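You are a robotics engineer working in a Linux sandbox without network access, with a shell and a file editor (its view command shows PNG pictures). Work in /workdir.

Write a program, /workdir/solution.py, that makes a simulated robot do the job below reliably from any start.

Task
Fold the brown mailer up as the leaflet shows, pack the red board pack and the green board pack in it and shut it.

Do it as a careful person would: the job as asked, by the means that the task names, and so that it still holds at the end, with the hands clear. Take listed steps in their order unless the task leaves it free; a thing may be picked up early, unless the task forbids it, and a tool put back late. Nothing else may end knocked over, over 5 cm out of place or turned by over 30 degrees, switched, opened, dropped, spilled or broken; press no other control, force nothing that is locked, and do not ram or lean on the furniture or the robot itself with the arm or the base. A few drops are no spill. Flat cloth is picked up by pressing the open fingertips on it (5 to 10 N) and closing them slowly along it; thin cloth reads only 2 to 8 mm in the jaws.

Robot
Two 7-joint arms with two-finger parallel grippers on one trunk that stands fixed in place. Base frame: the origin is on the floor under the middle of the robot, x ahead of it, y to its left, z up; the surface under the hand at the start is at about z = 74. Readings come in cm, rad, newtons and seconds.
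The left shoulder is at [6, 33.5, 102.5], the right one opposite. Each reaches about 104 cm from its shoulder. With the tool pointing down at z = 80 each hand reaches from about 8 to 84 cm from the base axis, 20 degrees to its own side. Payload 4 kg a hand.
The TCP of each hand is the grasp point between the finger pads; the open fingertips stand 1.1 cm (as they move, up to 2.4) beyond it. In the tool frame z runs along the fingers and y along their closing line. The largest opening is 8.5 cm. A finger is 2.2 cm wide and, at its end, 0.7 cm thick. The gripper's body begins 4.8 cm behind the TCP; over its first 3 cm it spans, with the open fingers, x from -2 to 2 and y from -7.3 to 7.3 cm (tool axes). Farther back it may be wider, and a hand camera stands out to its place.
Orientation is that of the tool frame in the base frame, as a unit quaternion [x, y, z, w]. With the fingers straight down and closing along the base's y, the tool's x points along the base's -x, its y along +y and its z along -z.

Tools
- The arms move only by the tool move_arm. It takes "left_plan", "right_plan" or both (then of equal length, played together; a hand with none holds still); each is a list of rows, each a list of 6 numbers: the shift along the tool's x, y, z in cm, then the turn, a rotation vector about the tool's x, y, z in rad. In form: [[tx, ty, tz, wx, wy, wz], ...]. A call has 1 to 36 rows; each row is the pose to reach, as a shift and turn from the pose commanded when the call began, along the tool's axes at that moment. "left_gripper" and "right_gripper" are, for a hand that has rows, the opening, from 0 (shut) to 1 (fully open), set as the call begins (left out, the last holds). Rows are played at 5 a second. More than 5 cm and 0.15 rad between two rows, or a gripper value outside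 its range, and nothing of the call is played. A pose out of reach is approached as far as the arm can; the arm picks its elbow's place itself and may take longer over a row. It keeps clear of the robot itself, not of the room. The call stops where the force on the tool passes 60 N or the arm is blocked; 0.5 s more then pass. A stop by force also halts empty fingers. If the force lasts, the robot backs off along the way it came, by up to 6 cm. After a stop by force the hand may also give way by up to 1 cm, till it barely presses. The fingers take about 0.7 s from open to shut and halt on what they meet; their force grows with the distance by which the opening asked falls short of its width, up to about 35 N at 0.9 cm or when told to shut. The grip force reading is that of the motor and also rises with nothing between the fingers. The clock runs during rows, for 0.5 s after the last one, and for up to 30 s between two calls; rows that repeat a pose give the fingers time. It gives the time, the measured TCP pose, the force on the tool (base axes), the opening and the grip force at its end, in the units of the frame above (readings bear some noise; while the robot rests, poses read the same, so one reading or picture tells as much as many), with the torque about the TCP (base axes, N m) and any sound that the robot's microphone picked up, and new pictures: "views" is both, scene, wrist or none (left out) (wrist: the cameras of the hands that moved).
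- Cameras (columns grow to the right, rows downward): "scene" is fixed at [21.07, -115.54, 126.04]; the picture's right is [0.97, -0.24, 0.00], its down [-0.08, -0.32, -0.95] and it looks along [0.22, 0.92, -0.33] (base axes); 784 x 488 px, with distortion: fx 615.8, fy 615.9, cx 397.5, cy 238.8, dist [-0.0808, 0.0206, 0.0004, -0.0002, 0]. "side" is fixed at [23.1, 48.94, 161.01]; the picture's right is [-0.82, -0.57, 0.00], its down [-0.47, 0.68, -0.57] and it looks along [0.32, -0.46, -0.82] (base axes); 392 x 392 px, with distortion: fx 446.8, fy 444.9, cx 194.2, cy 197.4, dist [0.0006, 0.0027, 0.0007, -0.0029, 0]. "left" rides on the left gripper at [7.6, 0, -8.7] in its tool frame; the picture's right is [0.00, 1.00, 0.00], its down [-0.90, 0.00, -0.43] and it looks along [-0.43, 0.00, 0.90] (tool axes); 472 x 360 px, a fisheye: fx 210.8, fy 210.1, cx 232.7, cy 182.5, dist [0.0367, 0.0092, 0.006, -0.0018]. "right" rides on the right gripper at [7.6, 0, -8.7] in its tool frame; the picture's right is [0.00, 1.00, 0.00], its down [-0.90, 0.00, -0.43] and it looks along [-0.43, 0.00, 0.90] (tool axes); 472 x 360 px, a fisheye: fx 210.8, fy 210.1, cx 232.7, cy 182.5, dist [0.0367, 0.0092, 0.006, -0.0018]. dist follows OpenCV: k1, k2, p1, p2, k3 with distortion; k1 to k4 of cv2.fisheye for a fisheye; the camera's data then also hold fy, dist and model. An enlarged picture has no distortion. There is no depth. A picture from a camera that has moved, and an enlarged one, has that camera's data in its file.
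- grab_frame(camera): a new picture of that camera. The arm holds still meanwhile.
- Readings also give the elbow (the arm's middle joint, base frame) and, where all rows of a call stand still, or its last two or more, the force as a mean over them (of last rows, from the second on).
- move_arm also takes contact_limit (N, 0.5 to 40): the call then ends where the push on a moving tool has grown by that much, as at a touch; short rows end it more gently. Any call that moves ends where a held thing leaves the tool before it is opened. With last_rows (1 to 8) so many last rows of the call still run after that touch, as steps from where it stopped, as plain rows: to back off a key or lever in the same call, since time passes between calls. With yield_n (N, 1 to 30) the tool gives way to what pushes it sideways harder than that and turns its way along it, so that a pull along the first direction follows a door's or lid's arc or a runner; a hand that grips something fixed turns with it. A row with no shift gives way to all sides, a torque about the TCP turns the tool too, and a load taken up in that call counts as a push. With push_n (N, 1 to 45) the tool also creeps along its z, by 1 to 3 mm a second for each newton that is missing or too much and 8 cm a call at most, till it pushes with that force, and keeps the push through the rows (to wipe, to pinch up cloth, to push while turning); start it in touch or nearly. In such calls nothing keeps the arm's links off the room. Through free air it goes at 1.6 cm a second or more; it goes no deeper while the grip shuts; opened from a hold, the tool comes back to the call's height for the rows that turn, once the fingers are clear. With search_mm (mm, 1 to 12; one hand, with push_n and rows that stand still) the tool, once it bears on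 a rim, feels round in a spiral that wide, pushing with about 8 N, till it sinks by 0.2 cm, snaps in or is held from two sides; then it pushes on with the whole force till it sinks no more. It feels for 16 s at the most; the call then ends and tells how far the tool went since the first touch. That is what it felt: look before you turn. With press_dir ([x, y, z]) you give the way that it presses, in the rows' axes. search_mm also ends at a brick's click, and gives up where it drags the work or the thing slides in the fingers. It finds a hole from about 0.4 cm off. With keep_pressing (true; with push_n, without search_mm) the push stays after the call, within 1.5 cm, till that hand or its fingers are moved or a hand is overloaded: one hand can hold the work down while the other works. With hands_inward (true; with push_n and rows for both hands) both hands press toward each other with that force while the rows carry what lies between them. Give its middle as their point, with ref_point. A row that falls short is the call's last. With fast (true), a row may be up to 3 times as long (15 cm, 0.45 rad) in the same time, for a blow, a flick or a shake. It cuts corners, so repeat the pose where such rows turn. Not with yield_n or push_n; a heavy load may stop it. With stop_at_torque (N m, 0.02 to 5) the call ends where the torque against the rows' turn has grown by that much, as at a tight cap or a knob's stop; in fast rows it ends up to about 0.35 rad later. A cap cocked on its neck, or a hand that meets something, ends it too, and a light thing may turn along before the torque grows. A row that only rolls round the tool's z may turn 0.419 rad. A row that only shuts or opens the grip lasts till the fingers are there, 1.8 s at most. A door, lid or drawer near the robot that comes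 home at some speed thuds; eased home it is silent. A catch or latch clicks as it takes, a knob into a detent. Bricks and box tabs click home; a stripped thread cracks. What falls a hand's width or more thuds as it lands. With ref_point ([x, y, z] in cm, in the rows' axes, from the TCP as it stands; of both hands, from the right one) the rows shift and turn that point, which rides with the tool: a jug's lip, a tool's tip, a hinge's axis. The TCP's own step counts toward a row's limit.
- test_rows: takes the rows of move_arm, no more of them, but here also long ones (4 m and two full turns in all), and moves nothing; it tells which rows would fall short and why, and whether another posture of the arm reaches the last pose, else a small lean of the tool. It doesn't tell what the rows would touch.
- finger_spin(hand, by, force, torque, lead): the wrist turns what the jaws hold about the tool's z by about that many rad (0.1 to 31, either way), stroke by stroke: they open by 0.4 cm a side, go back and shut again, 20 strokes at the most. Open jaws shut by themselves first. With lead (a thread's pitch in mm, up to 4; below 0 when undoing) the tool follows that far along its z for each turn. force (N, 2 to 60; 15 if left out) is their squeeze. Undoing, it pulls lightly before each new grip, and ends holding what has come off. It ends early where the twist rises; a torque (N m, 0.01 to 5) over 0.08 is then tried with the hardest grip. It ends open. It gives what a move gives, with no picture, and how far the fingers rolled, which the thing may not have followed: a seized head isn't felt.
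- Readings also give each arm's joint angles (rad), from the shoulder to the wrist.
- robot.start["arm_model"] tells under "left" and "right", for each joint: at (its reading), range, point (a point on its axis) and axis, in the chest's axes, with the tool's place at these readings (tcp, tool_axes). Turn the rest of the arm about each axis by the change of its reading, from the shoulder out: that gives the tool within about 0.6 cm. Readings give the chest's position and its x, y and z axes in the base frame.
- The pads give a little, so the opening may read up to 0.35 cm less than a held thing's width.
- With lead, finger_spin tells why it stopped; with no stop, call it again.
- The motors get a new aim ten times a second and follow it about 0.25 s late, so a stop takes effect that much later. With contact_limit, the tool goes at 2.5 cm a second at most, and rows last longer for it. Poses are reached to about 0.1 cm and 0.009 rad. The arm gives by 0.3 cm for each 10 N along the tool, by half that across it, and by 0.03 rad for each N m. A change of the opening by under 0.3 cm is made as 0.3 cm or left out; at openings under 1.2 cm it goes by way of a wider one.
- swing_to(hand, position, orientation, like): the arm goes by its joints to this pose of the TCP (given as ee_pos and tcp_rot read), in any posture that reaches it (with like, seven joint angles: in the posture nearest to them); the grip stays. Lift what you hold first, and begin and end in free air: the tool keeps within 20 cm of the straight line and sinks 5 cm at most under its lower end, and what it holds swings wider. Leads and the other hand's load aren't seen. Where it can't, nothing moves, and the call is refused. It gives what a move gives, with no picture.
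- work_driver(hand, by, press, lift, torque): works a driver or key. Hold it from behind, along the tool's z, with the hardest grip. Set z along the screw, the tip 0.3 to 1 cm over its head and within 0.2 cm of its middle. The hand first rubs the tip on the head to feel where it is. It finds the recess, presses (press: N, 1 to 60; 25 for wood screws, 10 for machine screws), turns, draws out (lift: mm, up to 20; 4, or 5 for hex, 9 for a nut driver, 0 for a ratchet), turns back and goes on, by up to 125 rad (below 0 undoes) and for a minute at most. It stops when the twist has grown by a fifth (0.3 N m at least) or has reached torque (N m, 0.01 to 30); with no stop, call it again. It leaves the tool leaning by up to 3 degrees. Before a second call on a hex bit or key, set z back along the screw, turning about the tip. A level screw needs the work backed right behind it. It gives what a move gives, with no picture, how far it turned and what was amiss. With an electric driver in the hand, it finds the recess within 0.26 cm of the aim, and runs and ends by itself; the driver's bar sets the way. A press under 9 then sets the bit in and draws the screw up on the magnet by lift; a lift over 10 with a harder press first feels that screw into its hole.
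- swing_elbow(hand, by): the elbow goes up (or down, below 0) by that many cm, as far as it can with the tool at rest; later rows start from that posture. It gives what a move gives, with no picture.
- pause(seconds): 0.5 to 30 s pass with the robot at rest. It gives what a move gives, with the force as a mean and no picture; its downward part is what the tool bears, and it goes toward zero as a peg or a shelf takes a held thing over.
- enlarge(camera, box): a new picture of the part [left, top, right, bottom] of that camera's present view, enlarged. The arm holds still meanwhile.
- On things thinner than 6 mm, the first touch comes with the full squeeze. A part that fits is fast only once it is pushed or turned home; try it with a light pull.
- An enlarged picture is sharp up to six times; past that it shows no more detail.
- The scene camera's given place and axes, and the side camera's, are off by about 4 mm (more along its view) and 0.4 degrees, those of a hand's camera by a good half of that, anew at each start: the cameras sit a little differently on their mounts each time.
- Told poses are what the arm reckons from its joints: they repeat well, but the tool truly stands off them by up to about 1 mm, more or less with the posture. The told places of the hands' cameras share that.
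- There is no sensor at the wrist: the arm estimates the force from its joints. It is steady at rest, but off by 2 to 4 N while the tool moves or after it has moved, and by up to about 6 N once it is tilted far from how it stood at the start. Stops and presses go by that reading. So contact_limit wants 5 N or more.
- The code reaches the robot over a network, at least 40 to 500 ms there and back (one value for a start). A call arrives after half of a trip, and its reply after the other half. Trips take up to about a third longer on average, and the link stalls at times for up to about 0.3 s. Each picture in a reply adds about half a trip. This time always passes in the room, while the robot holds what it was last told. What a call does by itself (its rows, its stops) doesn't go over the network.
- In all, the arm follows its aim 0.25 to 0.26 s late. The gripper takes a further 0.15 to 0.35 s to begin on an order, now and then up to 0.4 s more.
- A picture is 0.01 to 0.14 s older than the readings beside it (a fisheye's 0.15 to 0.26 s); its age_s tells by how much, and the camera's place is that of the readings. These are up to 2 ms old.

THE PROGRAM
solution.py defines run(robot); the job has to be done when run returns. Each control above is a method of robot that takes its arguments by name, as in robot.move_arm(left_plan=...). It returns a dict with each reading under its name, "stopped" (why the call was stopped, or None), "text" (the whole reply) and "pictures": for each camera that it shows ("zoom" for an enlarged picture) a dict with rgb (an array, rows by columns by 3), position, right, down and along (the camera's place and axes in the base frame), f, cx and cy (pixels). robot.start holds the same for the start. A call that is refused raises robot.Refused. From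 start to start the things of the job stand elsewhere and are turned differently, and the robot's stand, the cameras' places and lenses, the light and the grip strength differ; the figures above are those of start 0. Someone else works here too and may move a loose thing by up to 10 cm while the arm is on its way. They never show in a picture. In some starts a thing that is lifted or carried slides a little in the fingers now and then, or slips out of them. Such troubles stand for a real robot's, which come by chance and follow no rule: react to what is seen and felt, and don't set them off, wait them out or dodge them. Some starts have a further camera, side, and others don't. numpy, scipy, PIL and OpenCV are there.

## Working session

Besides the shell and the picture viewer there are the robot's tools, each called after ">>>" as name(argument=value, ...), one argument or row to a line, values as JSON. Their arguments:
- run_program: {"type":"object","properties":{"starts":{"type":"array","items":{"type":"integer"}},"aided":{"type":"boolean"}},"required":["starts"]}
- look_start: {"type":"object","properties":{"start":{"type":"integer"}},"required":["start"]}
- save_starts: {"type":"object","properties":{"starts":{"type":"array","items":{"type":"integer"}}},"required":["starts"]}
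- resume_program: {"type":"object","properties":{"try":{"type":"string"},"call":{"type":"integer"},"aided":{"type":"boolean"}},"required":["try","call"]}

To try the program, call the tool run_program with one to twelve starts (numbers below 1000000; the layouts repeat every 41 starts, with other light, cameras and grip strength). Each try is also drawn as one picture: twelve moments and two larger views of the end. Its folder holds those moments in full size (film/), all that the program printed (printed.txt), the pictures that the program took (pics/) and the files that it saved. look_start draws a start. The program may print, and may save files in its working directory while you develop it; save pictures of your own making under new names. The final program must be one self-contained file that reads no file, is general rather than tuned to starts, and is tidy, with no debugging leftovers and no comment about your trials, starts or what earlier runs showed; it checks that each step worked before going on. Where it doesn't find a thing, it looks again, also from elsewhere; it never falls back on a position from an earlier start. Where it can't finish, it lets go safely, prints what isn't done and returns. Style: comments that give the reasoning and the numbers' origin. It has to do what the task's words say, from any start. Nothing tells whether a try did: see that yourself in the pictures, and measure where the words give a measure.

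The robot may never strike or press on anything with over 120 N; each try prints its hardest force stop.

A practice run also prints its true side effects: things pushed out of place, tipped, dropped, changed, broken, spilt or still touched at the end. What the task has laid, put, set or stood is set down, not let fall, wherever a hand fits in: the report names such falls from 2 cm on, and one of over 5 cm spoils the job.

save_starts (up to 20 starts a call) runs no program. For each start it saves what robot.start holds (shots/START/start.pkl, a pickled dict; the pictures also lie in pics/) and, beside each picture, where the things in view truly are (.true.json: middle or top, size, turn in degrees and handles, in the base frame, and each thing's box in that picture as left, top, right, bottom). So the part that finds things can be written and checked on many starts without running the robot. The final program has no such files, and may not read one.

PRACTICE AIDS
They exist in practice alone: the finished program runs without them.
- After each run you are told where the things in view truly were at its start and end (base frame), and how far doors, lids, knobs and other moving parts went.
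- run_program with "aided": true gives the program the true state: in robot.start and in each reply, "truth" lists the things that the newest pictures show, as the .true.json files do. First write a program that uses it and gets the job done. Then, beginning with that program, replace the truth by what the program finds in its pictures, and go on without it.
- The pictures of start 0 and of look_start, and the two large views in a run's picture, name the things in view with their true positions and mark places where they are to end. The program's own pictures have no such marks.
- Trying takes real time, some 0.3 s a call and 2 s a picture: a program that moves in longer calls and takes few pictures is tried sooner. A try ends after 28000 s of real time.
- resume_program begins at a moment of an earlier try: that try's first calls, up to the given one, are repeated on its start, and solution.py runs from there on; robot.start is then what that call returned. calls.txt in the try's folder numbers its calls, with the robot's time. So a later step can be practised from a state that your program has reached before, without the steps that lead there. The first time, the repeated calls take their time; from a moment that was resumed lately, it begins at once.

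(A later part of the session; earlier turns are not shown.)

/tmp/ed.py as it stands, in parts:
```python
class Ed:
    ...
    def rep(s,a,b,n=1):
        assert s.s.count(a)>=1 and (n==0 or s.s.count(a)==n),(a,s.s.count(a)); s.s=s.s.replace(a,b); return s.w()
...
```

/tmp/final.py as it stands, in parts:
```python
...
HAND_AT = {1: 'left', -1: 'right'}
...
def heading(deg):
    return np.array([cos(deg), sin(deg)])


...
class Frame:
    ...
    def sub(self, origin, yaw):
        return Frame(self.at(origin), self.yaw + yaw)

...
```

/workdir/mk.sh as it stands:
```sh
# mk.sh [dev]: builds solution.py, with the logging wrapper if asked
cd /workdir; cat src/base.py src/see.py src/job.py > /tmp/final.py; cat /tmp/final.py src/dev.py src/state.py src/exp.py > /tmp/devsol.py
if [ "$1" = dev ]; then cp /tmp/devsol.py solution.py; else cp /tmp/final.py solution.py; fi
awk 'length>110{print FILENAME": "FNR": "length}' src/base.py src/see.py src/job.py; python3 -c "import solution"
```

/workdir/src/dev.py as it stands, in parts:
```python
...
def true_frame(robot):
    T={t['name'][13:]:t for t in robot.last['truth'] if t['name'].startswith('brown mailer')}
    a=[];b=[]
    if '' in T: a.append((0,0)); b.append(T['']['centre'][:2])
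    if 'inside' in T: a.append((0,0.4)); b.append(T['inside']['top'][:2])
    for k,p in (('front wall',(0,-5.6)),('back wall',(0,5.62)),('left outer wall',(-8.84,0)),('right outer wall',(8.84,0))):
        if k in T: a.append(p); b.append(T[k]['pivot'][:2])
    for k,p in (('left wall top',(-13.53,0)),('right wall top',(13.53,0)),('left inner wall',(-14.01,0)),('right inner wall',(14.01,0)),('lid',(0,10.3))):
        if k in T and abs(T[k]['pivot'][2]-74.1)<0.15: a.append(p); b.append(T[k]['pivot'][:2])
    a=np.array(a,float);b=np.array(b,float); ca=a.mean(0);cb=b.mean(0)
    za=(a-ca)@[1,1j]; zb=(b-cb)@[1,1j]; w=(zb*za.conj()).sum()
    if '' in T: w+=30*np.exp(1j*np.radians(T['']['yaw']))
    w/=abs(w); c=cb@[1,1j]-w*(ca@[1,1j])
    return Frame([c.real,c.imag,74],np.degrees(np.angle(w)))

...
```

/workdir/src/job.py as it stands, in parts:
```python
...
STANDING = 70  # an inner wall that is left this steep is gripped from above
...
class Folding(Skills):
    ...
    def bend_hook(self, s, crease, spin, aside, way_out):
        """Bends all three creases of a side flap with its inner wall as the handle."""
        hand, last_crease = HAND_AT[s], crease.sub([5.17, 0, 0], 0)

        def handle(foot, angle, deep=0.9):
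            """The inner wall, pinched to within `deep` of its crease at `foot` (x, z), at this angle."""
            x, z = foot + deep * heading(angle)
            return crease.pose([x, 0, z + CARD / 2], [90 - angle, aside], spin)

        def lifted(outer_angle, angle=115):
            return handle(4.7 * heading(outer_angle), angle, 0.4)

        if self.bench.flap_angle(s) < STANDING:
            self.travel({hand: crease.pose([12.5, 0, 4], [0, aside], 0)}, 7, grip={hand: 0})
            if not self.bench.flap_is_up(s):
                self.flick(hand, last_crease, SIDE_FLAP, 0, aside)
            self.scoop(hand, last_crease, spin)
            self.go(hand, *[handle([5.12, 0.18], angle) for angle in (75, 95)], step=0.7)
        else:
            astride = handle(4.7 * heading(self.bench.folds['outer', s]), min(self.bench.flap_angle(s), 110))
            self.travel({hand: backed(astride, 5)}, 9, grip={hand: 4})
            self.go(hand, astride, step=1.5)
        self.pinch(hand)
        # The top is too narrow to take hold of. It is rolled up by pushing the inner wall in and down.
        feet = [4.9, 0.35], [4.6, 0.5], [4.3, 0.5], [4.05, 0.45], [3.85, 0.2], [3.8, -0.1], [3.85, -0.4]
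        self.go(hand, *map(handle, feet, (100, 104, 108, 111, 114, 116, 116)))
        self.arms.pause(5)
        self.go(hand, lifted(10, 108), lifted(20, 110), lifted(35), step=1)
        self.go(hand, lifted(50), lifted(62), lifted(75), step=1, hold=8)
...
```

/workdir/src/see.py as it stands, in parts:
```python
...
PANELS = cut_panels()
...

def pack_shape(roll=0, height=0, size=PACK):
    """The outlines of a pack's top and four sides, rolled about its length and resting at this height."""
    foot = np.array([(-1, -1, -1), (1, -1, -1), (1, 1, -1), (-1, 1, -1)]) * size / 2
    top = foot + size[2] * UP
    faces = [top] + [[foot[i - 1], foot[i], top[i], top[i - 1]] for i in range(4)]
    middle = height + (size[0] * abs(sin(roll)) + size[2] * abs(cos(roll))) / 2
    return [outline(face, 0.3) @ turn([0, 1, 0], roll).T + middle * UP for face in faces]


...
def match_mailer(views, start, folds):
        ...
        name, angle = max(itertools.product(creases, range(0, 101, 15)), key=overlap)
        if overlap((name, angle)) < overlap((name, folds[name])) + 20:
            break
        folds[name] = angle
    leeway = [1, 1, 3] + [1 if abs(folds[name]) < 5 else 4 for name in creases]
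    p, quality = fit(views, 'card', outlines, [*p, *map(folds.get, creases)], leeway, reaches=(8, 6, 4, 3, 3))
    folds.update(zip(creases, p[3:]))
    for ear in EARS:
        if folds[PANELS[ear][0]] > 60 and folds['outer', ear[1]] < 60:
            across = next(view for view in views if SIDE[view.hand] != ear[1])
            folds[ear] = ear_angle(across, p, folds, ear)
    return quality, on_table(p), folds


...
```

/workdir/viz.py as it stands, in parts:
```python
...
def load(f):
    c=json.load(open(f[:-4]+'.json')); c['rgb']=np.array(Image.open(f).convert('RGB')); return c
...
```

```bash
cd /workdir && grep -n "STANDING\|def flap_angle" solution.py && tail -3 solution.py | cut -c1-200 && ls runs | tail -5
```

```text
758:    def flap_angle(self, s):
1053:STANDING = 70  # an inner wall that is left this steep is gripped from above
1162:        if self.bench.flap_angle(s) < STANDING or self.bench.folds['outer', s] < 28:
1191:        if self.bench.flap_angle(s) < STANDING:
        old(self,{h:p[:max(1,round(len(p)*f))] for h,p in rows.items()},**k); r.log('INJ',r.tag,round(n-n0+f,2)); return 'injected'
    return old(self,paths,**k)

058_start0
059_start52
059_start59
059_start91
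059_start94
```

>>> resume_program(
  try="059_start52",
  call=264,
  aided=true,
)

```text
start 52: the program ran to its end; ended at 973 s after 138 calls; force stops 0; side effects: none; picture: runs/060_start52/film.png
truly, at the start (base frame, cm): brown mailer middle [51.9, -0.8, 74.1], turned -69.0 degrees; red board pack middle [40.8, 25.9, 75.0], turned -125.0 degrees; brown mailer inside top [52.2, -0.7, 74.2], turned -69.0 degrees; green board pack middle [66.5, -19.2, 75.0], turned -158.0 degrees; brown mailer right front ear middle [48.5, -13.9, 74.1], turned to -0.0 degrees (shut 90.0, open 0.0); brown mailer right inner wall middle [57.7, -16.1, 74.1], turned to 0.0 degrees (shut 90.0, open 0.0); brown mailer right wall top middle [56.8, -13.7, 74.1], turned to 0.0 degrees (shut 90.0, open 0.0); brown mailer right outer wall middle [55.8, -11.3, 74.1], turned to -0.0 degrees (shut 90.0, open 0.0); brown mailer left inner wall middle [46.1, 14.5, 74.1], turned to 0.0 degrees (shut 90.0, open 0.0); brown mailer left wall top middle [47.0, 12.1, 74.1], turned to 0.0 degrees (shut 90.0, open 0.0); brown mailer left outer wall middle [47.9, 9.7, 74.1], turned to -0.0 degrees (shut 90.0, open 0.0); brown mailer left front ear middle [40.7, 6.7, 74.1], turned to -0.0 degrees (shut 90.0, open 0.0); brown mailer right back ear middle [63.1, -8.3, 74.1], turned to 0.0 degrees (shut 90.0, open 0.0); brown mailer front wall middle [44.5, -3.6, 74.1], turned to 0.0 degrees (shut 90.0, open 0.0); brown mailer left back ear middle [55.3, 12.3, 74.1], turned to 0.0 degrees (shut 90.0, open 0.0); brown mailer left lid wing middle [63.4, 14.0, 74.1], turned to 0.0 degrees (shut 90.0, open 0.0)
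truly, at the end (base frame, cm): brown mailer middle [50.0, -0.1, 74.1], turned 90.0 degrees; red board pack middle [40.8, 25.9, 75.0], turned -125.0 degrees; brown mailer inside top [49.6, -0.1, 74.2], turned 90.0 degrees; green board pack middle [64.1, -27.1, 75.0], turned -160.0 degrees; brown mailer right inner wall middle [50.1, 13.4, 77.6], turned to 4.7 degrees (shut 90.0, open 0.0); brown mailer right lid wing middle [41.9, 8.6, 84.4], turned to 70.0 degrees (shut 90.0, open 0.0); brown mailer left lid wing middle [40.4, -9.7, 83.8], turned to 0.4 degrees (shut 90.0, open 0.0); brown mailer left inner wall middle [50.0, -16.1, 75.1], turned to 24.5 degrees (shut 90.0, open 0.0); brown mailer right wall top middle [50.1, 13.4, 75.1], turned to 77.3 degrees (shut 90.0, open 0.0); brown mailer left wall top middle [50.0, -13.8, 74.1], turned to 1.2 degrees (shut 90.0, open 0.0); brown mailer left back ear middle [45.8, -8.8, 77.0], turned to 85.8 degrees (shut 90.0, open 0.0); brown mailer right back ear middle [45.9, 8.7, 77.0], turned to 86.2 degrees (shut 90.0, open 0.0); brown mailer right outer wall middle [50.1, 11.1, 74.5], turned to 9.3 degrees (shut 90.0, open 0.0); brown mailer left front ear middle [53.3, -8.7, 76.4], turned to 89.1 degrees (shut 90.0, open 0.0); brown mailer left outer wall middle [50.0, -11.3, 74.1], turned to 0.1 degrees (shut 90.0, open 0.0); brown mailer right front ear middle [53.3, 8.6, 76.4], turned to 88.5 degrees (shut 90.0, open 0.0)
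truly, parts that move: brown mailer right front ear turns from 90 (shut) to 0 (open) degrees: -0 at the start, -27.7 to 157.7 on the way, 88.5 at the end; brown mailer right inner wall turns from 90 (shut) to 0 (open) degrees: 0 at the start, -25 to 73.2 on the way, 4.7 at the end; brown mailer right wall top turns from 90 (shut) to 0 (open) degrees: 0 at the start, 0 to 133.1 on the way, 77.3 at the end; brown mailer right outer wall turns from 90 (shut) to 0 (open) degrees: -0 at the start, -0.2 to 32.4 on the way, 9.3 at the end; brown mailer left inner wall turns from 90 (shut) to 0 (open) degrees: 0 at the start, 0 to 49.2 on the way, 24.5 at the end; brown mailer left wall top turns from 90 (shut) to 0 (open) degrees: 0 at the start, 0 to 14 on the way, 1.2 at the end; brown mailer left outer wall turns from 90 (shut) to 0 (open) degrees: -0 at the start, -0.2 to 12.8 on the way, 0.1 at the end; brown mailer left front ear turns from 90 (shut) to 0 (open) degrees: -0 at the start, -27.7 to 157.2 on the way, 89.1 at the end
Stopped: folding in the right ears failed 5 times. Not done: folding in the right ears; locking the right wall; locking the left wall; folding the right wing; folding the left wing and the tuck flap; packing the red pack; packing the green pack; shutting the lid
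```

```bash
cd /workdir && grep -E "SEEN|TROUBLE" runs/060_start52/log.txt | cut -c1-200; ./lg 60_52 | head -40
```

```text
SEEN 7 q0.97 [0.03, -0.02] -0.0 front82/87 back89/0 outer+:21/13 top+:-0/78 inner+:83/5
SEEN 21 q0.95 [0.04, 0.0] -0.1 backear+:52/86 outer+:17/10 top+:-0/77 inner+:82/5 wing+:59/70 wing-:10/0
SEEN 33 q0.94 [0.08, -0.05] -0.1 front81/88 backear+:64/86 outer+:18/10 top+:-0/77 inner+:83/5 wing+:62/70 wing-:6/0
SEEN 47 q0.97 [0.04, 0.05] 0.0 backear+:52/86 outer+:18/9 top+:-0/77 inner+:83/5
SEEN 59 q0.93 [0.06, -0.0] -0.2 front81/88 backear+:60/86 outer+:19/9 top+:-0/77 inner+:82/5
SEEN 73 q0.97 [0.06, 0.05] 0.1 backear+:56/86 outer+:18/9 top+:-0/77 inner+:83/5
SEEN 85 q0.93 [0.05, 0.02] -0.1 backear+:64/86 outer+:20/10 top+:-0/77 inner+:82/5
SEEN 99 q0.94 [0.07, 0.1] 0.1 backear+:52/86 outer+:19/9 top+:-0/77 inner+:82/5 wing+:87/70
SEEN 111 q0.93 [0.02, 0.05] 0.0 backear+:64/86 outer+:21/9 top+:-0/77 inner+:82/5
SEEN 125 q0.94 [0.01, 0.09] 0.2 backear+:52/86 outer+:19/9 top+:-0/77 inner+:82/5 wing+:86/70
SEEN 137 q0.92 [0.04, 0.04] -0.0 front82/88 backear+:56/86 outer+:21/9 top+:-0/77 inner+:83/5
0 star  L:o8.47 R:o8.47 [50.6,-1.0] y88 lbe87 lfe90 rbe85 lt2 li26 ro13 rt78 ri5 
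3 LOOK 
4 F87 rfe90 
pack red True [40.7, 26.0, 74.0] 56 0 [0.9]
pack green True [64.1, -26.7, 74.0] 17 0 [0.97]
SEEN 7 q0.97 [0.03, -0.02] -0.0 front82/87 back89/0 outer+:21/13 top+:-0/78 inner+:83/5
8 EARS1 L:f[1,0,3]o0.0 R:o0.0 B89 
9 R:f[-1,-1,6] 
10 R:f[-5,-4,19] [50.7,-1.0] y88 
12 [50.7,-1.0] y89 
13 L:f[1,17,5] R:f[1,-6,17] [52.8,-4.2] y76 B78 rbe110 ro16 rt109 ri16 rw122 
14 L:f[0,2,1] B71 rbe86 ro10 rt77 ri5 
15 B64 rw105 
16 B62 rw91 
17 LOOK L:f[0,-1,1] R:f[1,1,1] [52.7,-4.2] y77 rw70 
18 L:o8.51 R:o8.51 
pack red True [40.7, 26.0, 74.0] 56 0 [0.9]
pack green True [64.1, -26.7, 74.0] 17 0 [0.97]
SEEN 21 q0.95 [0.04, 0.0] -0.1 backear+:52/86 outer+:17/10 top+:-0/77 inner+:82/5 wing+:59/70 wing-:10/0
22 SLID R:o2.6 B66 
25 R:f[0,2,4]o0.33 [52.8,-4.2,74.2] y77 t1 F92 
26 R:f[-2,-1,3] [50.0,0.0,74.2] y90 t1 B68 
27 R:o2.2 [50.0,0.0] y90 F88 
28 R:f[0,1,0] 
29 LOOK 
30 R:o8.51 
pack red True [40.7, 26.0, 74.0] 56 0 [0.9]
pack green True [64.1, -26.7, 74.0] 17 0 [0.97]
SEEN 33 q0.94 [0.08, -0.05] -0.1 front81/88 backear+:64/86 outer+:18/10 top+:-0/77 inner+:83/5 wing+:62/70 wing-:6/0
34 EARS1 L:o0.0 R:o0.0 
35 R:f[-2,-1,5] 
36 R:f[-5,-3,19] 
39 L:f[-4,16,4] R:f[0,-5,18] [52.3,-3.3] y78 L-2 rbe132 ro15 rt110 ri18 rw85 
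40 L:f[-1,0,2] B61 rbe86 ro9 rt77 ri5 rw100 
41 rw71 
43 LOOK R:f[0,1,1] 
44 L:o8.51 R:o8.47 
pack red True [40.7, 26.0, 74.0] 56 0 [0.89]
pack green True [64.1, -26.7, 74.0] 17 0 [0.97]
SEEN 47 q0.97 [0.04, 0.05] 0.0 backear+:52/86 outer+:18/9 top+:-0/77 inner+:83/5
```

```bash
cd /workdir && cat > /tmp/e.py <<'E'
from ed import Ed
e=Ed('see.py')
e.rep('''
    def flap_angle(self, s):
        """The slope of that side's inner wall. The creases on both sides of the narrow top look alike, so
        only the sum is sure."""
        return sum(self.folds[crease, s] for crease in ('outer', 'top', 'inner'))
''','')
e.rep('''def pack_shape(roll=0''','''def flap_angle(folds, s):
    """The slope of that side's inner wall. The creases on both sides of the narrow top look alike in a
    picture, so only the sum is sure."""
    return sum(folds[crease, s] for crease in ('outer', 'top', 'inner'))


def flap_stands(folds, s):
    """Whether that side's flap is bent into a hook; one that was only lifted springs back below 40."""
    return flap_angle(folds, s) > 70


def pack_shape(roll=0''')
e.rep("if folds[PANELS[ear][0]] > 60 and folds['outer', ear[1]] < 60:","if folds[PANELS[ear][0]] > 60 and not flap_stands(folds, ear[1]):")
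e=Ed('job.py')
e.rep('''STANDING = 70  # an inner wall that is left this steep is gripped from above
''','')
e.rep("if self.bench.flap_angle(s) < STANDING or self.bench.folds['outer', s] < 28:","if not flap_stands(self.bench.folds, s) or self.bench.folds['outer', s] < 28:")
e.rep("        if self.bench.flap_angle(s) < STANDING:\n","        if not flap_stands(folds, s):\n")
e.rep("hand, last_crease = HAND_AT[s], crease.sub([5.17, 0, 0], 0)","hand, folds, last_crease = HAND_AT[s], self.bench.folds, crease.sub([5.17, 0, 0], 0)")
e.rep('''            astride = handle(4.7 * heading(self.bench.folds['outer', s]), min(self.bench.flap_angle(s), 110))
''','''            # The bending was cut short and has left the inner wall upright, so it is taken from above.
            astride = handle(4.7 * heading(folds['outer', s]), min(flap_angle(folds, s), 110))
''')
E
PYTHONPATH=. python3 /tmp/e.py && python3 - <<'E'
import pickle
d=pickle.load(open('/workdir/runs/059_start52/state264.pkl','rb')); print({k:round(v) for k,v in d['folds'].items()})
d['folds']['back ear',1]=86; pickle.dump(d,open('/tmp/s264.pkl','wb'))
E
./st /tmp/s264.pkl && ./inj ''
```

```text
{'base': 0, 'front': 81, 'back': 89, 'lid': 0, 'tuck': 0, ('back ear', 1): 84, ('front ear', 1): 100, ('outer', 1): 21, ('top', 1): 0, ('inner', 1): 83, ('wing', 1): 0, ('back ear', -1): 92, ('front ear', -1): 100, ('outer', -1): 0, ('top', -1): 0, ('inner', -1): 26, ('wing', -1): 0}
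```

>>> resume_program(
  try="059_start52",
  call=264,
  aided=true,
)

```text
start 52: the program ran to its end; ended at 1066 s after 181 calls; force stops 0; side effects: none; picture: runs/061_start52/film.png
truly, at the start (base frame, cm): brown mailer middle [51.9, -0.8, 74.1], turned -69.0 degrees; red board pack middle [40.8, 25.9, 75.0], turned -125.0 degrees; brown mailer inside top [52.2, -0.7, 74.2], turned -69.0 degrees; green board pack middle [66.5, -19.2, 75.0], turned -158.0 degrees; brown mailer right front ear middle [48.5, -13.9, 74.1], turned to -0.0 degrees (shut 90.0, open 0.0); brown mailer right inner wall middle [57.7, -16.1, 74.1], turned to 0.0 degrees (shut 90.0, open 0.0); brown mailer right wall top middle [56.8, -13.7, 74.1], turned to 0.0 degrees (shut 90.0, open 0.0); brown mailer right outer wall middle [55.8, -11.3, 74.1], turned to -0.0 degrees (shut 90.0, open 0.0); brown mailer left inner wall middle [46.1, 14.5, 74.1], turned to 0.0 degrees (shut 90.0, open 0.0); brown mailer left wall top middle [47.0, 12.1, 74.1], turned to 0.0 degrees (shut 90.0, open 0.0); brown mailer left outer wall middle [47.9, 9.7, 74.1], turned to -0.0 degrees (shut 90.0, open 0.0); brown mailer left front ear middle [40.7, 6.7, 74.1], turned to -0.0 degrees (shut 90.0, open 0.0); brown mailer right back ear middle [63.1, -8.3, 74.1], turned to 0.0 degrees (shut 90.0, open 0.0); brown mailer front wall middle [44.5, -3.6, 74.1], turned to 0.0 degrees (shut 90.0, open 0.0); brown mailer left back ear middle [55.3, 12.3, 74.1], turned to 0.0 degrees (shut 90.0, open 0.0); brown mailer left lid wing middle [63.4, 14.0, 74.1], turned to 0.0 degrees (shut 90.0, open 0.0)
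truly, at the end (base frame, cm): brown mailer middle [51.0, -0.9, 74.1], turned 89.0 degrees; red board pack middle [51.5, 2.7, 75.2], turned -90.0 degrees; brown mailer inside top [50.6, -0.9, 74.2], turned 89.0 degrees; brown mailer left wall top middle [50.9, -9.6, 78.8], turned to 90.2 degrees (shut 90.0, open 0.0); brown mailer right wall top middle [51.2, 7.7, 78.8], turned to 90.6 degrees (shut 90.0, open 0.0); brown mailer left outer wall middle [50.8, -9.8, 76.5], turned to 89.4 degrees (shut 90.0, open 0.0); brown mailer left lid wing middle [51.0, -9.0, 76.9], turned to 88.1 degrees (shut 90.0, open 0.0); brown mailer left inner wall middle [50.9, -9.3, 76.5], turned to 89.4 degrees (shut 90.0, open 0.0); brown mailer left back ear middle [47.7, -9.5, 76.2], turned to 89.5 degrees (shut 90.0, open 0.0); brown mailer left front ear middle [54.1, -9.6, 76.3], turned to 89.5 degrees (shut 90.0, open 0.0); brown mailer right outer wall middle [51.2, 7.9, 76.5], turned to 89.5 degrees (shut 90.0, open 0.0); brown mailer right lid wing middle [51.4, 7.1, 76.9], turned to 87.3 degrees (shut 90.0, open 0.0); brown mailer right inner wall middle [51.2, 7.5, 76.5], turned to 89.7 degrees (shut 90.0, open 0.0); brown mailer right back ear middle [48.1, 7.7, 76.2], turned to 89.5 degrees (shut 90.0, open 0.0); brown mailer right front ear middle [54.4, 7.6, 76.3], turned to 89.5 degrees (shut 90.0, open 0.0); brown mailer lid middle [51.0, -0.9, 78.6], turned to 91.2 degrees (shut 90.0, open 0.0)
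truly, parts that move: brown mailer right front ear turns from 90 (shut) to 0 (open) degrees: -0 at the start, -0 to 91.1 on the way, 89.5 at the end; brown mailer right inner wall turns from 90 (shut) to 0 (open) degrees: 0 at the start, -36.5 to 102.1 on the way, 89.7 at the end; brown mailer right wall top turns from 90 (shut) to 0 (open) degrees: 0 at the start, 0 to 136.6 on the way, 90.6 at the end; brown mailer right outer wall turns from 90 (shut) to 0 (open) degrees: -0 at the start, -0.1 to 90.5 on the way, 89.5 at the end; brown mailer left inner wall turns from 90 (shut) to 0 (open) degrees: 0 at the start, -24.5 to 105.5 on the way, 89.4 at the end; brown mailer left wall top turns from 90 (shut) to 0 (open) degrees: 0 at the start, 0 to 130.8 on the way, 90.2 at the end; brown mailer left outer wall turns from 90 (shut) to 0 (open) degrees: -0 at the start, -0 to 90.5 on the way, 89.4 at the end; brown mailer left front ear turns from 90 (shut) to 0 (open) degrees: -0 at the start, -0 to 101.1 on the way, 89.5 at the end
The mailer is folded, holds both packs and is shut.
```

```bash
cd /workdir && grep -E "TROUBLE|DONE" runs/061_start52/log.txt; ./st runs/051_start0/state336.pkl; ./inj 'DROPS=[10.5,None,5.0]'
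```

```text
DONE 1064.8 True
```

>>> resume_program(
  try="051_start0",
  call=337,
  aided=true,
)

```text
start 0: the program crashed; ended at 854 s after 35 calls; force stops 0; side effects: pk pack a was dropped, not set down; red board pack was let fall 5 cm into its place; picture: runs/062_start0/film.png
truly, at the start (base frame, cm): brown mailer middle [47.8, -4.2, 74.1], turned -96.0 degrees; red board pack middle [43.7, 27.6, 75.0], turned 54.0 degrees; brown mailer inside top [48.2, -4.2, 74.2], turned -96.0 degrees; green board pack middle [41.0, -28.1, 75.0], turned -8.0 degrees; brown mailer right inner wall middle [46.0, -20.4, 74.1], turned to 0.0 degrees (shut 90.0, open 0.0); brown mailer right wall top middle [46.3, -17.9, 74.1], turned to 0.0 degrees (shut 90.0, open 0.0); brown mailer right outer wall middle [46.6, -15.3, 74.1], turned to -0.0 degrees (shut 90.0, open 0.0); brown mailer right back ear middle [54.4, -16.0, 74.1], turned to 0.0 degrees (shut 90.0, open 0.0); brown mailer right front ear middle [38.9, -14.3, 74.1], turned to -0.0 degrees (shut 90.0, open 0.0); brown mailer right lid wing middle [62.7, -15.6, 74.1], turned to 0.0 degrees (shut 90.0, open 0.0); brown mailer back wall middle [55.7, -5.0, 74.1], turned to -0.0 degrees (shut 90.0, open 0.0); brown mailer left inner wall middle [49.6, 12.0, 74.1], turned to 0.0 degrees (shut 90.0, open 0.0); brown mailer left front ear middle [41.3, 7.6, 74.1], turned to -0.0 degrees (shut 90.0, open 0.0); brown mailer left wall top middle [49.3, 9.5, 74.1], turned to 0.0 degrees (shut 90.0, open 0.0); brown mailer left outer wall middle [49.0, 7.0, 74.1], turned to -0.0 degrees (shut 90.0, open 0.0); brown mailer front wall middle [40.0, -3.3, 74.1], turned to 0.0 degrees (shut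 90.0, open 0.0)
truly, at the end (base frame, cm): 
truly, parts that move: brown mailer right inner wall turns from 90 (shut) to 0 (open) degrees: 0 at the start, 0 to 89.3 on the way, 89.3 at the end; brown mailer right wall top turns from 90 (shut) to 0 (open) degrees: 0 at the start, 0 to 91.2 on the way, 91.2 at the end; brown mailer right outer wall turns from 90 (shut) to 0 (open) degrees: -0 at the start, -0 to 89.5 on the way, 89.5 at the end; brown mailer right back ear turns from 90 (shut) to 0 (open) degrees: 0 at the start, 0 to 0 on the way, 0 at the end; brown mailer right front ear turns from 90 (shut) to 0 (open) degrees: -0 at the start, -0 to 89.5 on the way, 89.5 at the end; brown mailer right lid wing turns from 90 (shut) to 0 (open) degrees: 0 at the start, 0 to 85.5 on the way, 85.5 at the end; brown mailer back wall turns from 90 (shut) to 0 (open) degrees: -0 at the start, -0 to 90.1 on the way, 90.1 at the end; brown mailer left inner wall turns from 90 (shut) to 0 (open) degrees: 0 at the start, 0 to 89 on the way, 89 at the end
link.py", line 74, in <module>
  File "solution.py", line 1792, in run
    J.work()
    ~~~~~~^^
  File "solution.py", line 1656, in work
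    self.attempt(self.preparation() or step)
    ~~~~~~~~~~~~^^^^^^^^^^^^^^^^^^^^^^^^^^^^
  File "solution.py", line 1756, in <lambda>
    old=getattr(cls,name); setattr(cls,name,lambda self,*a,**k:f(old,self,*a,**k))
                                                               ~^^^^^^^^^^^^^^^^^
  File "solution.py", line 1821, in _
    return old(self,step)
  File "solution.py", line 1756, in <lambda>
    old=getattr(cls,name); setattr(cls,name,lambda self,*a,**k:f(old,self,*a,**k))
                                                               ~^^^^^^^^^^^^^^^^^
  File "solution.py", line 1764, in _
    self.arms.robot.tag=next((v for k,v in TAGS.items() if step.what.startswith(k)),step.what[:4]); return old(self,step)
                                                                                                           ~~~^^^^^^^^^^^
  File "solution.py", line 1599, in attempt
    self.insist(partial(self.look, step))
    ~~~~~~~~~~~^^^^^^^^^^^^^^^^^^^^^^^^^^
  File "solution.py", line 1586, in insist
    trouble = self.trouble_with(look)
  File "solution.py", line 1756, in <lambda>
    old=getattr(cls,name); setattr(cls,name,lambda self,*a,**k:f(old,self,*a,**k))
                                                               ~^^^^^^^^^^^^^^^^^
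  File "solution.py", line 1777, in _
    return old(self,act2)
  File "solution.py", line 1578, in trouble_with
    act()
    ~~~^^
  File "solution.py", line 1774, in act2
    try: act()
         ~~~^^
  File "solution.py", line 1756, in <lambda>
    old=getattr(cls,name); setattr(cls,name,lambda self,*a,**k:f(old,self,*a,**k))
                                                               ~^^^^^^^^^^^^^^^^^
  File "solution.py", line 1769, in _
    finally: r.check(self.bench)
             ~~~~~~~^^^^^^^^^^^^
  File "solution.py", line 1707, in check
    T=Bench(s); set_truth(T)
                ~~~~~~~~~^^^
  File "solution.py", line 1737, in set_truth
    robot=B.robot; B.box=true_frame(robot)
                         ~~~~~~~~~~^^^^^^^
  File "solution.py", line 1728, in true_frame
    za=(a-ca)@[1,1j]; zb=(b-cb)@[1,1j]; w=(zb*za.conj()).sum()
       ~~~~~~^~~~~~~
ValueError: matmul: Input operand 1 has a mismatch in its core dimension 0, with gufunc signature (n?,k),(k,m?)->(n?,m?) (size 2 is different from 0)
```

```bash
cd /workdir && ./lg 62_0 x | cut -c1-220; ls runs/062_start0/pics
```

```text
0 star  L:[49.9,26.0,96.4]o8.5 R:[50.0,-26.0,96.4]o8.5 [50.7,-0.9] y88 F90 B90 T49 lo89 lt91 li89 ro90 rt91 ri89 lw85 rw86 
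3 LOOK L:[50.0,22.5,98.4] R:[50.0,-23.5,98.4] 
4 L:[56.1,8.6,99.2] R:[56.0,-9.6,99.3] 
pack red True [41.5, 30.0, 74.0] 55 0 [0.89]
pack green True [41.1, -32.8, 74.0] -10 0 [0.92]
7 L:[50.1,26.0,96.5] R:[50.0,-26.0,96.5] 
SEEN 7 q0.99 [0.06, -0.12] -0.1 tuck43/49 backear+:96/0 frontear+:100/0 wing+:91/86 backear-:92/0 frontear-:100/0
8 PACKR L:[42.2,29.5,81.1]o7.53 
pack red True [41.4, 30.3, 74.0] 54 0 [0.77]
10 L:[42.3,29.8,79.1] R:[50.0,-26.0,96.4] 
pack red True [41.4, 30.3, 74.0] 54 0 [0.91]
12 L:[42.3,29.8,76.6] R:[50.0,-26.0,96.5] 
13 L:[42.3,29.8,76.7]o4.99 R:[50.0,-26.0,96.4] 
14 L:[42.2,29.8,77.8] 
15 L:[54.3,9.4,83.6] 
16 L:o5.66 [50.7,-1.0] y88 
17 L:o4.06 
INJ drop 10.5 4.06 [([53.3, 9.3, 76.5], -94.0, 90), ([41.1, -32.9, 75.0], -9.0, 0)]
TROUBLE 18 packr a pack has slipped from the fingers
20 L:[54.4,9.4,83.7]o4.84 rfe90 
21 L:[55.7,9.4,88.5] 
22 L:[55.6,9.4,93.5] 
23 LOOK L:[55.6,22.6,98.4] R:[50.0,-23.6,98.4] 
24 L:[56.2,8.6,99.4]o8.5 R:[56.0,-9.5,99.4] 
pack red True [53.4, 9.1, 74.0] 87 90 [0.48, 0.0, 0.84]
pack green True [41.1, -32.8, 74.0] -10 0 [0.89]
27 L:[50.0,26.0,96.4] R:[50.1,-26.1,96.4] 
SEEN 27 q0.96 [0.03, -0.08] -0.2 tuck43/49 backear+:96/0 wing+:91/86 backear-:92/0 frontear-:100/0 wing-:91/85
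28 LAYI L:[53.9,9.4,84.8]o0.55 
29 L:[53.8,9.4,81.6] stopped in row 16 (left hand): CONTACT
30 L:[54.0,13.9,80.3] 
31 LOOK L:[54.0,22.6,98.3] R:[50.0,-23.6,98.4]f[-3,0,0] 
32 L:[56.0,8.7,99.3]o8.5 R:[56.1,-9.7,99.4] 
pack red True [53.6, 12.0, 74.0] 84 0 [0.88, 0.0, 0.61]
pack green True [41.1, -32.8, 74.0] -10 0 [0.86]
35 L:[50.0,26.0,96.3] R:[50.0,-26.0,96.2] 
388_scene.json
388_scene.png
389_side.json
389_side.png
392_left.json
392_left.png
393_right.json
393_right.png
396_left.json
396_left.png
398_left.json
398_left.png
406_zoom.json
406_zoom.png
412_left.json
412_left.png
413_right.json
413_right.png
421_left.json
421_left.png
422_right.json
422_right.png
```

```bash
cd /workdir && tail -6 runs/062_start0/truth.jsonl | python3 -c "
import sys,json
for l in sys.stdin:
    d=json.loads(l); print(d['n'],len(d['truth']))"; sed -i "s/for t in robot.last\['truth'\] if t\['name'\].startswith('brown mailer')/for t in (robot.last.get('truth') or robot.truth.values()) if t['name'].startswith('brown mailer')/" src/dev.py; ./inj 'DROPS=[10.5,None,5.0]'
```

```text
30 0
31 0
32 0
33 0
34 0
35 0
```

>>> resume_program(
  try="051_start0",
  call=337,
  aided=true,
)

```text
start 0: the program ran to its end; ended at 1021 s after 115 calls; force stops 0; side effects: green board pack was let fall 5 cm into its place; picture: runs/063_start0/film.png
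truly, at the start (base frame, cm): brown mailer middle [47.8, -4.2, 74.1], turned -96.0 degrees; red board pack middle [43.7, 27.6, 75.0], turned 54.0 degrees; brown mailer inside top [48.2, -4.2, 74.2], turned -96.0 degrees; green board pack middle [41.0, -28.1, 75.0], turned -8.0 degrees; brown mailer right inner wall middle [46.0, -20.4, 74.1], turned to 0.0 degrees (shut 90.0, open 0.0); brown mailer right wall top middle [46.3, -17.9, 74.1], turned to 0.0 degrees (shut 90.0, open 0.0); brown mailer right outer wall middle [46.6, -15.3, 74.1], turned to -0.0 degrees (shut 90.0, open 0.0); brown mailer right back ear middle [54.4, -16.0, 74.1], turned to 0.0 degrees (shut 90.0, open 0.0); brown mailer right front ear middle [38.9, -14.3, 74.1], turned to -0.0 degrees (shut 90.0, open 0.0); brown mailer right lid wing middle [62.7, -15.6, 74.1], turned to 0.0 degrees (shut 90.0, open 0.0); brown mailer back wall middle [55.7, -5.0, 74.1], turned to -0.0 degrees (shut 90.0, open 0.0); brown mailer left inner wall middle [49.6, 12.0, 74.1], turned to 0.0 degrees (shut 90.0, open 0.0); brown mailer left front ear middle [41.3, 7.6, 74.1], turned to -0.0 degrees (shut 90.0, open 0.0); brown mailer left wall top middle [49.3, 9.5, 74.1], turned to 0.0 degrees (shut 90.0, open 0.0); brown mailer left outer wall middle [49.0, 7.0, 74.1], turned to -0.0 degrees (shut 90.0, open 0.0); brown mailer front wall middle [40.0, -3.3, 74.1], turned to 0.0 degrees (shut 90.0, open 0.0)
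truly, at the end (base frame, cm): brown mailer middle [50.8, -1.0, 74.1], turned 89.0 degrees; red board pack middle [51.1, 2.2, 75.2], turned -91.0 degrees; green board pack middle [51.4, -4.8, 75.2], turned -83.0 degrees; brown mailer left wall top middle [50.6, -9.6, 78.8], turned to 90.9 degrees (shut 90.0, open 0.0); brown mailer right wall top middle [50.9, 7.6, 78.8], turned to 91.2 degrees (shut 90.0, open 0.0); brown mailer left outer wall middle [50.6, -9.8, 76.5], turned to 89.4 degrees (shut 90.0, open 0.0); brown mailer left lid wing middle [50.8, -9.0, 76.9], turned to 88.0 degrees (shut 90.0, open 0.0); brown mailer left inner wall middle [50.6, -9.3, 76.5], turned to 88.8 degrees (shut 90.0, open 0.0); brown mailer right outer wall middle [51.0, 7.9, 76.5], turned to 89.5 degrees (shut 90.0, open 0.0); brown mailer right lid wing middle [51.1, 7.1, 76.9], turned to 87.4 degrees (shut 90.0, open 0.0); brown mailer right inner wall middle [50.9, 7.4, 76.5], turned to 89.1 degrees (shut 90.0, open 0.0); brown mailer lid middle [50.7, -1.0, 78.6], turned to 91.2 degrees (shut 90.0, open 0.0); brown mailer back wall middle [45.2, -0.9, 76.4], turned to 91.0 degrees (shut 90.0, open 0.0); brown mailer front wall middle [56.4, -1.1, 76.4], turned to 89.5 degrees (shut 90.0, open 0.0); brown mailer tuck flap middle [56.2, -1.1, 76.3], turned to 88.2 degrees (shut 90.0, open 0.0); green hose plug middle [61.2, -56.6, 74.7], turned 0.0 degrees
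truly, parts that move: brown mailer right inner wall turns from 90 (shut) to 0 (open) degrees: 0 at the start, 0 to 89.3 on the way, 89.1 at the end; brown mailer right wall top turns from 90 (shut) to 0 (open) degrees: 0 at the start, 0 to 91.2 on the way, 91.2 at the end; brown mailer right outer wall turns from 90 (shut) to 0 (open) degrees: -0 at the start, -0 to 89.5 on the way, 89.5 at the end; brown mailer right back ear turns from 90 (shut) to 0 (open) degrees: 0 at the start, 0 to 0 on the way, 0 at the end; brown mailer right front ear turns from 90 (shut) to 0 (open) degrees: -0 at the start, -0 to 89.5 on the way, 89.5 at the end; brown mailer right lid wing turns from 90 (shut) to 0 (open) degrees: 0 at the start, 0 to 87.4 on the way, 87.4 at the end; brown mailer back wall turns from 90 (shut) to 0 (open) degrees: -0 at the start, -0 to 91 on the way, 91 at the end; brown mailer left inner wall turns from 90 (shut) to 0 (open) degrees: 0 at the start, 0 to 89 on the way, 88.8 at the end
The mailer is folded, holds both packs and is shut.
```

```bash
cd /workdir && ./mk.sh && cp solution.py /tmp/solution_064.py && cp -r src /tmp/src_064 && wc -l solution.py && grep -n -i -E "truth|open\(|pickle|debug|trial|run [0-9]|start [0-9]" solution.py; python3 -m pyflakes solution.py 2>&1 | head; tail -4 solution.py
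```

```text
1666 solution.py
python3.13: No module named pyflakes


def run(robot):
    Job(robot).work()
```

>>> run_program(
  starts=[20,21,22,23,24,25,26,27,28,29],
)

```text
start 20: the program ran to its end; ended at 726 s after 356 calls; force stops 0; side effects: none; picture: runs/064_start20/film.png
truly, at the start (base frame, cm): brown mailer middle [68.6, 2.8, 74.1], turned 77.0 degrees; red board pack middle [62.7, 22.3, 75.0], turned 9.0 degrees; brown mailer inside top [68.2, 2.9, 74.2], turned 77.0 degrees; green board pack middle [52.0, -11.9, 75.0], turned -89.0 degrees; brown mailer left lid wing middle [50.8, -3.0, 74.1], turned to 0.0 degrees (shut 90.0, open 0.0); brown mailer left back ear middle [58.5, -6.2, 74.1], turned to 0.0 degrees (shut 90.0, open 0.0); brown mailer tuck flap middle [45.9, 8.1, 74.1], turned to -0.0 degrees (shut 90.0, open 0.0); brown mailer right lid wing middle [55.2, 15.9, 74.1], turned to 0.0 degrees (shut 90.0, open 0.0); brown mailer left inner wall middle [64.9, -13.1, 74.1], turned to 0.0 degrees (shut 90.0, open 0.0); brown mailer left wall top middle [65.5, -10.6, 74.1], turned to 0.0 degrees (shut 90.0, open 0.0); brown mailer lid middle [53.2, 6.4, 74.1], turned to -0.0 degrees (shut 90.0, open 0.0); brown mailer left outer wall middle [66.1, -8.1, 74.1], turned to -0.0 degrees (shut 90.0, open 0.0); brown mailer back wall middle [60.9, 4.6, 74.1], turned to -0.0 degrees (shut 90.0, open 0.0); brown mailer right back ear middle [63.5, 15.3, 74.1], turned to 0.0 degrees (shut 90.0, open 0.0); brown mailer left front ear middle [73.7, -9.7, 74.1], turned to -0.0 degrees (shut 90.0, open 0.0)
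truly, at the end (base frame, cm): brown mailer middle [50.7, 0.9, 74.1], turned 92.0 degrees; red board pack middle [51.0, 4.5, 75.2], turned 92.0 degrees; brown mailer inside top [50.3, 0.9, 74.2], turned 92.0 degrees; green board pack middle [50.8, -2.4, 75.2], turned -88.0 degrees; brown mailer right wall top middle [50.4, 9.5, 78.8], turned to 90.7 degrees (shut 90.0, open 0.0); brown mailer left wall top middle [50.9, -7.7, 78.8], turned to 91.8 degrees (shut 90.0, open 0.0); brown mailer right outer wall middle [50.4, 9.7, 76.5], turned to 89.5 degrees (shut 90.0, open 0.0); brown mailer right lid wing middle [50.6, 9.0, 76.9], turned to 87.6 degrees (shut 90.0, open 0.0); brown mailer right inner wall middle [50.4, 9.3, 76.5], turned to 89.4 degrees (shut 90.0, open 0.0); brown mailer right front ear middle [53.6, 9.6, 76.3], turned to 89.5 degrees (shut 90.0, open 0.0); brown mailer right back ear middle [47.2, 9.4, 76.2], turned to 89.5 degrees (shut 90.0, open 0.0); brown mailer left outer wall middle [50.9, -8.0, 76.5], turned to 89.4 degrees (shut 90.0, open 0.0); brown mailer left lid wing middle [51.1, -7.2, 76.9], turned to 88.2 degrees (shut 90.0, open 0.0); brown mailer left back ear middle [47.8, -7.8, 76.2], turned to 89.5 degrees (shut 90.0, open 0.0); brown mailer left inner wall middle [50.9, -7.5, 76.5], turned to 87.7 degrees (shut 90.0, open 0.0); brown mailer left front ear middle [54.1, -7.6, 76.3], turned to 89.5 degrees (shut 90.0, open 0.0)
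truly, parts that move: brown mailer left lid wing turns from 90 (shut) to 0 (open) degrees: 0 at the start, -1.2 to 152.1 on the way, 88.2 at the end; brown mailer left back ear turns from 90 (shut) to 0 (open) degrees: 0 at the start, -24.4 to 154.4 on the way, 89.5 at the end; brown mailer tuck flap turns from 90 (shut) to 0 (open) degrees: -0 at the start, -12.7 to 111 on the way, 88.2 at the end; brown mailer right lid wing turns from 90 (shut) to 0 (open) degrees: 0 at the start, -1.1 to 153.2 on the way, 87.6 at the end; brown mailer left inner wall turns from 90 (shut) to 0 (open) degrees: 0 at the start, -23.9 to 106 on the way, 87.7 at the end; brown mailer left wall top turns from 90 (shut) to 0 (open) degrees: 0 at the start, 0 to 129.6 on the way, 91.8 at the end; brown mailer lid turns from 90 (shut) to 0 (open) degrees: -0 at the start, -16.1 to 91.2 on the way, 91.2 at the end; brown mailer left outer wall turns from 90 (shut) to 0 (open) degrees: -0 at the start, -0.2 to 90.5 on the way, 89.4 at the end
The mailer is folded, holds both packs and is shut.

start 21: the program ran to its end; ended at 811 s after 372 calls; force stops 0; side effects: none; picture: runs/064_start21/film.png
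truly, at the start (base frame, cm): brown mailer middle [58.0, -7.2, 74.1], turned -104.0 degrees; red board pack middle [59.2, 25.4, 75.0], turned -91.0 degrees; brown mailer inside top [58.4, -7.3, 74.2], turned -104.0 degrees; green board pack middle [59.9, -23.5, 75.2], turned 68.0 degrees; brown mailer right inner wall middle [54.1, -23.0, 74.1], turned to 0.0 degrees (shut 90.0, open 0.0); brown mailer right wall top middle [54.7, -20.5, 74.1], turned to 0.0 degrees (shut 90.0, open 0.0); brown mailer right front ear middle [47.8, -16.0, 74.1], turned to -0.0 degrees (shut 90.0, open 0.0); brown mailer right outer wall middle [55.3, -18.0, 74.1], turned to -0.0 degrees (shut 90.0, open 0.0); brown mailer right back ear middle [62.9, -19.7, 74.1], turned to -0.0 degrees (shut 90.0, open 0.0); brown mailer left front ear middle [53.0, 5.4, 74.1], turned to -0.0 degrees (shut 90.0, open 0.0); brown mailer front wall middle [50.3, -5.3, 74.1], turned to -0.0 degrees (shut 90.0, open 0.0); brown mailer left inner wall middle [61.9, 8.7, 74.1], turned to -0.0 degrees (shut 90.0, open 0.0); brown mailer left wall top middle [61.3, 6.2, 74.1], turned to -0.0 degrees (shut 90.0, open 0.0); brown mailer left outer wall middle [60.6, 3.7, 74.1], turned to -0.0 degrees (shut 90.0, open 0.0); brown mailer right lid wing middle [71.3, -20.4, 74.1], turned to 0.0 degrees (shut 90.0, open 0.0); brown mailer back wall middle [65.7, -9.1, 74.1], turned to 0.0 degrees (shut 90.0, open 0.0)
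truly, at the end (base frame, cm): brown mailer middle [53.7, -0.7, 74.1], turned 90.0 degrees; red board pack middle [54.2, 2.8, 75.2], turned -90.0 degrees; brown mailer inside top [53.3, -0.7, 74.2], turned 90.0 degrees; green board pack middle [53.9, -4.0, 75.2], turned 90.0 degrees; brown mailer left wall top middle [53.7, -9.3, 78.8], turned to 91.3 degrees (shut 90.0, open 0.0); brown mailer right wall top middle [53.7, 7.9, 78.8], turned to 90.0 degrees (shut 90.0, open 0.0); brown mailer left outer wall middle [53.7, -9.6, 76.5], turned to 89.4 degrees (shut 90.0, open 0.0); brown mailer left back ear middle [50.6, -9.3, 76.2], turned to 89.5 degrees (shut 90.0, open 0.0); brown mailer left lid wing middle [53.9, -8.7, 76.9], turned to 88.6 degrees (shut 90.0, open 0.0); brown mailer left inner wall middle [53.7, -9.0, 76.5], turned to 87.8 degrees (shut 90.0, open 0.0); brown mailer right outer wall middle [53.7, 8.1, 76.5], turned to 89.5 degrees (shut 90.0, open 0.0); brown mailer left front ear middle [56.9, -9.3, 76.3], turned to 89.5 degrees (shut 90.0, open 0.0); brown mailer right back ear middle [50.6, 7.9, 76.2], turned to 89.5 degrees (shut 90.0, open 0.0); brown mailer right lid wing middle [53.9, 7.3, 76.9], turned to 88.7 degrees (shut 90.0, open 0.0); brown mailer right inner wall middle [53.7, 7.7, 76.5], turned to 90.3 degrees (shut 90.0, open 0.0); brown mailer right front ear middle [56.9, 7.9, 76.3], turned to 89.5 degrees (shut 90.0, open 0.0)
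truly, parts that move: brown mailer right inner wall turns from 90 (shut) to 0 (open) degrees: 0 at the start, -10.7 to 103.8 on the way, 90.3 at the end; brown mailer right wall top turns from 90 (shut) to 0 (open) degrees: 0 at the start, 0 to 119.2 on the way, 90 at the end; brown mailer right front ear turns from 90 (shut) to 0 (open) degrees: -0 at the start, -27.8 to 155.2 on the way, 89.5 at the end; brown mailer right outer wall turns from 90 (shut) to 0 (open) degrees: -0 at the start, -0.1 to 90.5 on the way, 89.5 at the end; brown mailer right back ear turns from 90 (shut) to 0 (open) degrees: -0 at the start, -21 to 153.2 on the way, 89.5 at the end; brown mailer left front ear turns from 90 (shut) to 0 (open) degrees: -0 at the start, -27.8 to 156.2 on the way, 89.5 at the end; brown mailer front wall turns from 90 (shut) to 0 (open) degrees: -0 at the start, -0 to 148.9 on the way, 89.3 at the end; brown mailer left inner wall turns from 90 (shut) to 0 (open) degrees: -0 at the start, -27.4 to 105.4 on the way, 87.8 at the end
The mailer is folded, holds both packs and is shut.

start 22: the program ran to its end; ended at 666 s after 322 calls; force stops 0; side effects: none; picture: runs/064_start22/film.png
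truly, at the start (base frame, cm): brown mailer middle [61.8, -0.7, 74.1], turned 62.0 degrees; red board pack middle [52.4, 40.3, 75.0], turned -139.0 degrees; brown mailer inside top [61.4, -0.5, 74.2], turned 62.0 degrees; green board pack middle [69.0, -17.8, 75.0], turned 144.0 degrees; brown mailer left inner wall middle [54.1, -15.1, 74.1], turned to 0.0 degrees (shut 90.0, open 0.0); brown mailer left wall top middle [55.3, -12.8, 74.1], turned to 0.0 degrees (shut 90.0, open 0.0); brown mailer left outer wall middle [56.5, -10.5, 74.1], turned to -0.0 degrees (shut 90.0, open 0.0); brown mailer left back ear middle [49.7, -6.7, 74.1], turned to 0.0 degrees (shut 90.0, open 0.0); brown mailer left front ear middle [63.5, -14.0, 74.1], turned to -0.0 degrees (shut 90.0, open 0.0); brown mailer left lid wing middle [43.0, -1.7, 74.1], turned to 0.0 degrees (shut 90.0, open 0.0); brown mailer tuck flap middle [41.2, 10.3, 74.1], turned to -0.0 degrees (shut 90.0, open 0.0); brown mailer right lid wing middle [52.1, 15.5, 74.1], turned to 0.0 degrees (shut 90.0, open 0.0); brown mailer lid middle [47.8, 6.8, 74.1], turned to -0.0 degrees (shut 90.0, open 0.0); brown mailer back wall middle [54.7, 3.1, 74.1], turned to -0.0 degrees (shut 90.0, open 0.0); brown mailer front wall middle [68.7, -4.4, 74.1], turned to 0.0 degrees (shut 90.0, open 0.0); brown mailer right back ear middle [60.0, 12.7, 74.1], turned to 0.0 degrees (shut 90.0, open 0.0)
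truly, at the end (base frame, cm): brown mailer middle [50.7, 1.0, 74.1], turned 93.0 degrees; red board pack middle [50.8, 4.3, 75.2], turned -86.0 degrees; brown mailer inside top [50.3, 1.0, 74.2], turned 93.0 degrees; green board pack middle [51.2, -2.3, 75.2], turned 93.0 degrees; brown mailer right wall top middle [50.3, 9.6, 78.8], turned to 91.7 degrees (shut 90.0, open 0.0); brown mailer left wall top middle [51.2, -7.6, 78.8], turned to 90.4 degrees (shut 90.0, open 0.0); brown mailer right outer wall middle [50.3, 9.8, 76.5], turned to 89.4 degrees (shut 90.0, open 0.0); brown mailer right lid wing middle [50.5, 9.1, 76.9], turned to 88.0 degrees (shut 90.0, open 0.0); brown mailer right inner wall middle [50.3, 9.3, 76.5], turned to 87.9 degrees (shut 90.0, open 0.0); brown mailer right front ear middle [53.5, 9.8, 76.3], turned to 89.5 degrees (shut 90.0, open 0.0); brown mailer right back ear middle [47.1, 9.4, 76.2], turned to 89.5 degrees (shut 90.0, open 0.0); brown mailer left outer wall middle [51.2, -7.8, 76.5], turned to 89.4 degrees (shut 90.0, open 0.0); brown mailer left back ear middle [48.1, -7.8, 76.2], turned to 89.5 degrees (shut 90.0, open 0.0); brown mailer left lid wing middle [51.4, -7.0, 76.9], turned to 87.9 degrees (shut 90.0, open 0.0); brown mailer left inner wall middle [51.2, -7.4, 76.5], turned to 89.4 degrees (shut 90.0, open 0.0); brown mailer left front ear middle [54.4, -7.4, 76.3], turned to 89.5 degrees (shut 90.0, open 0.0)
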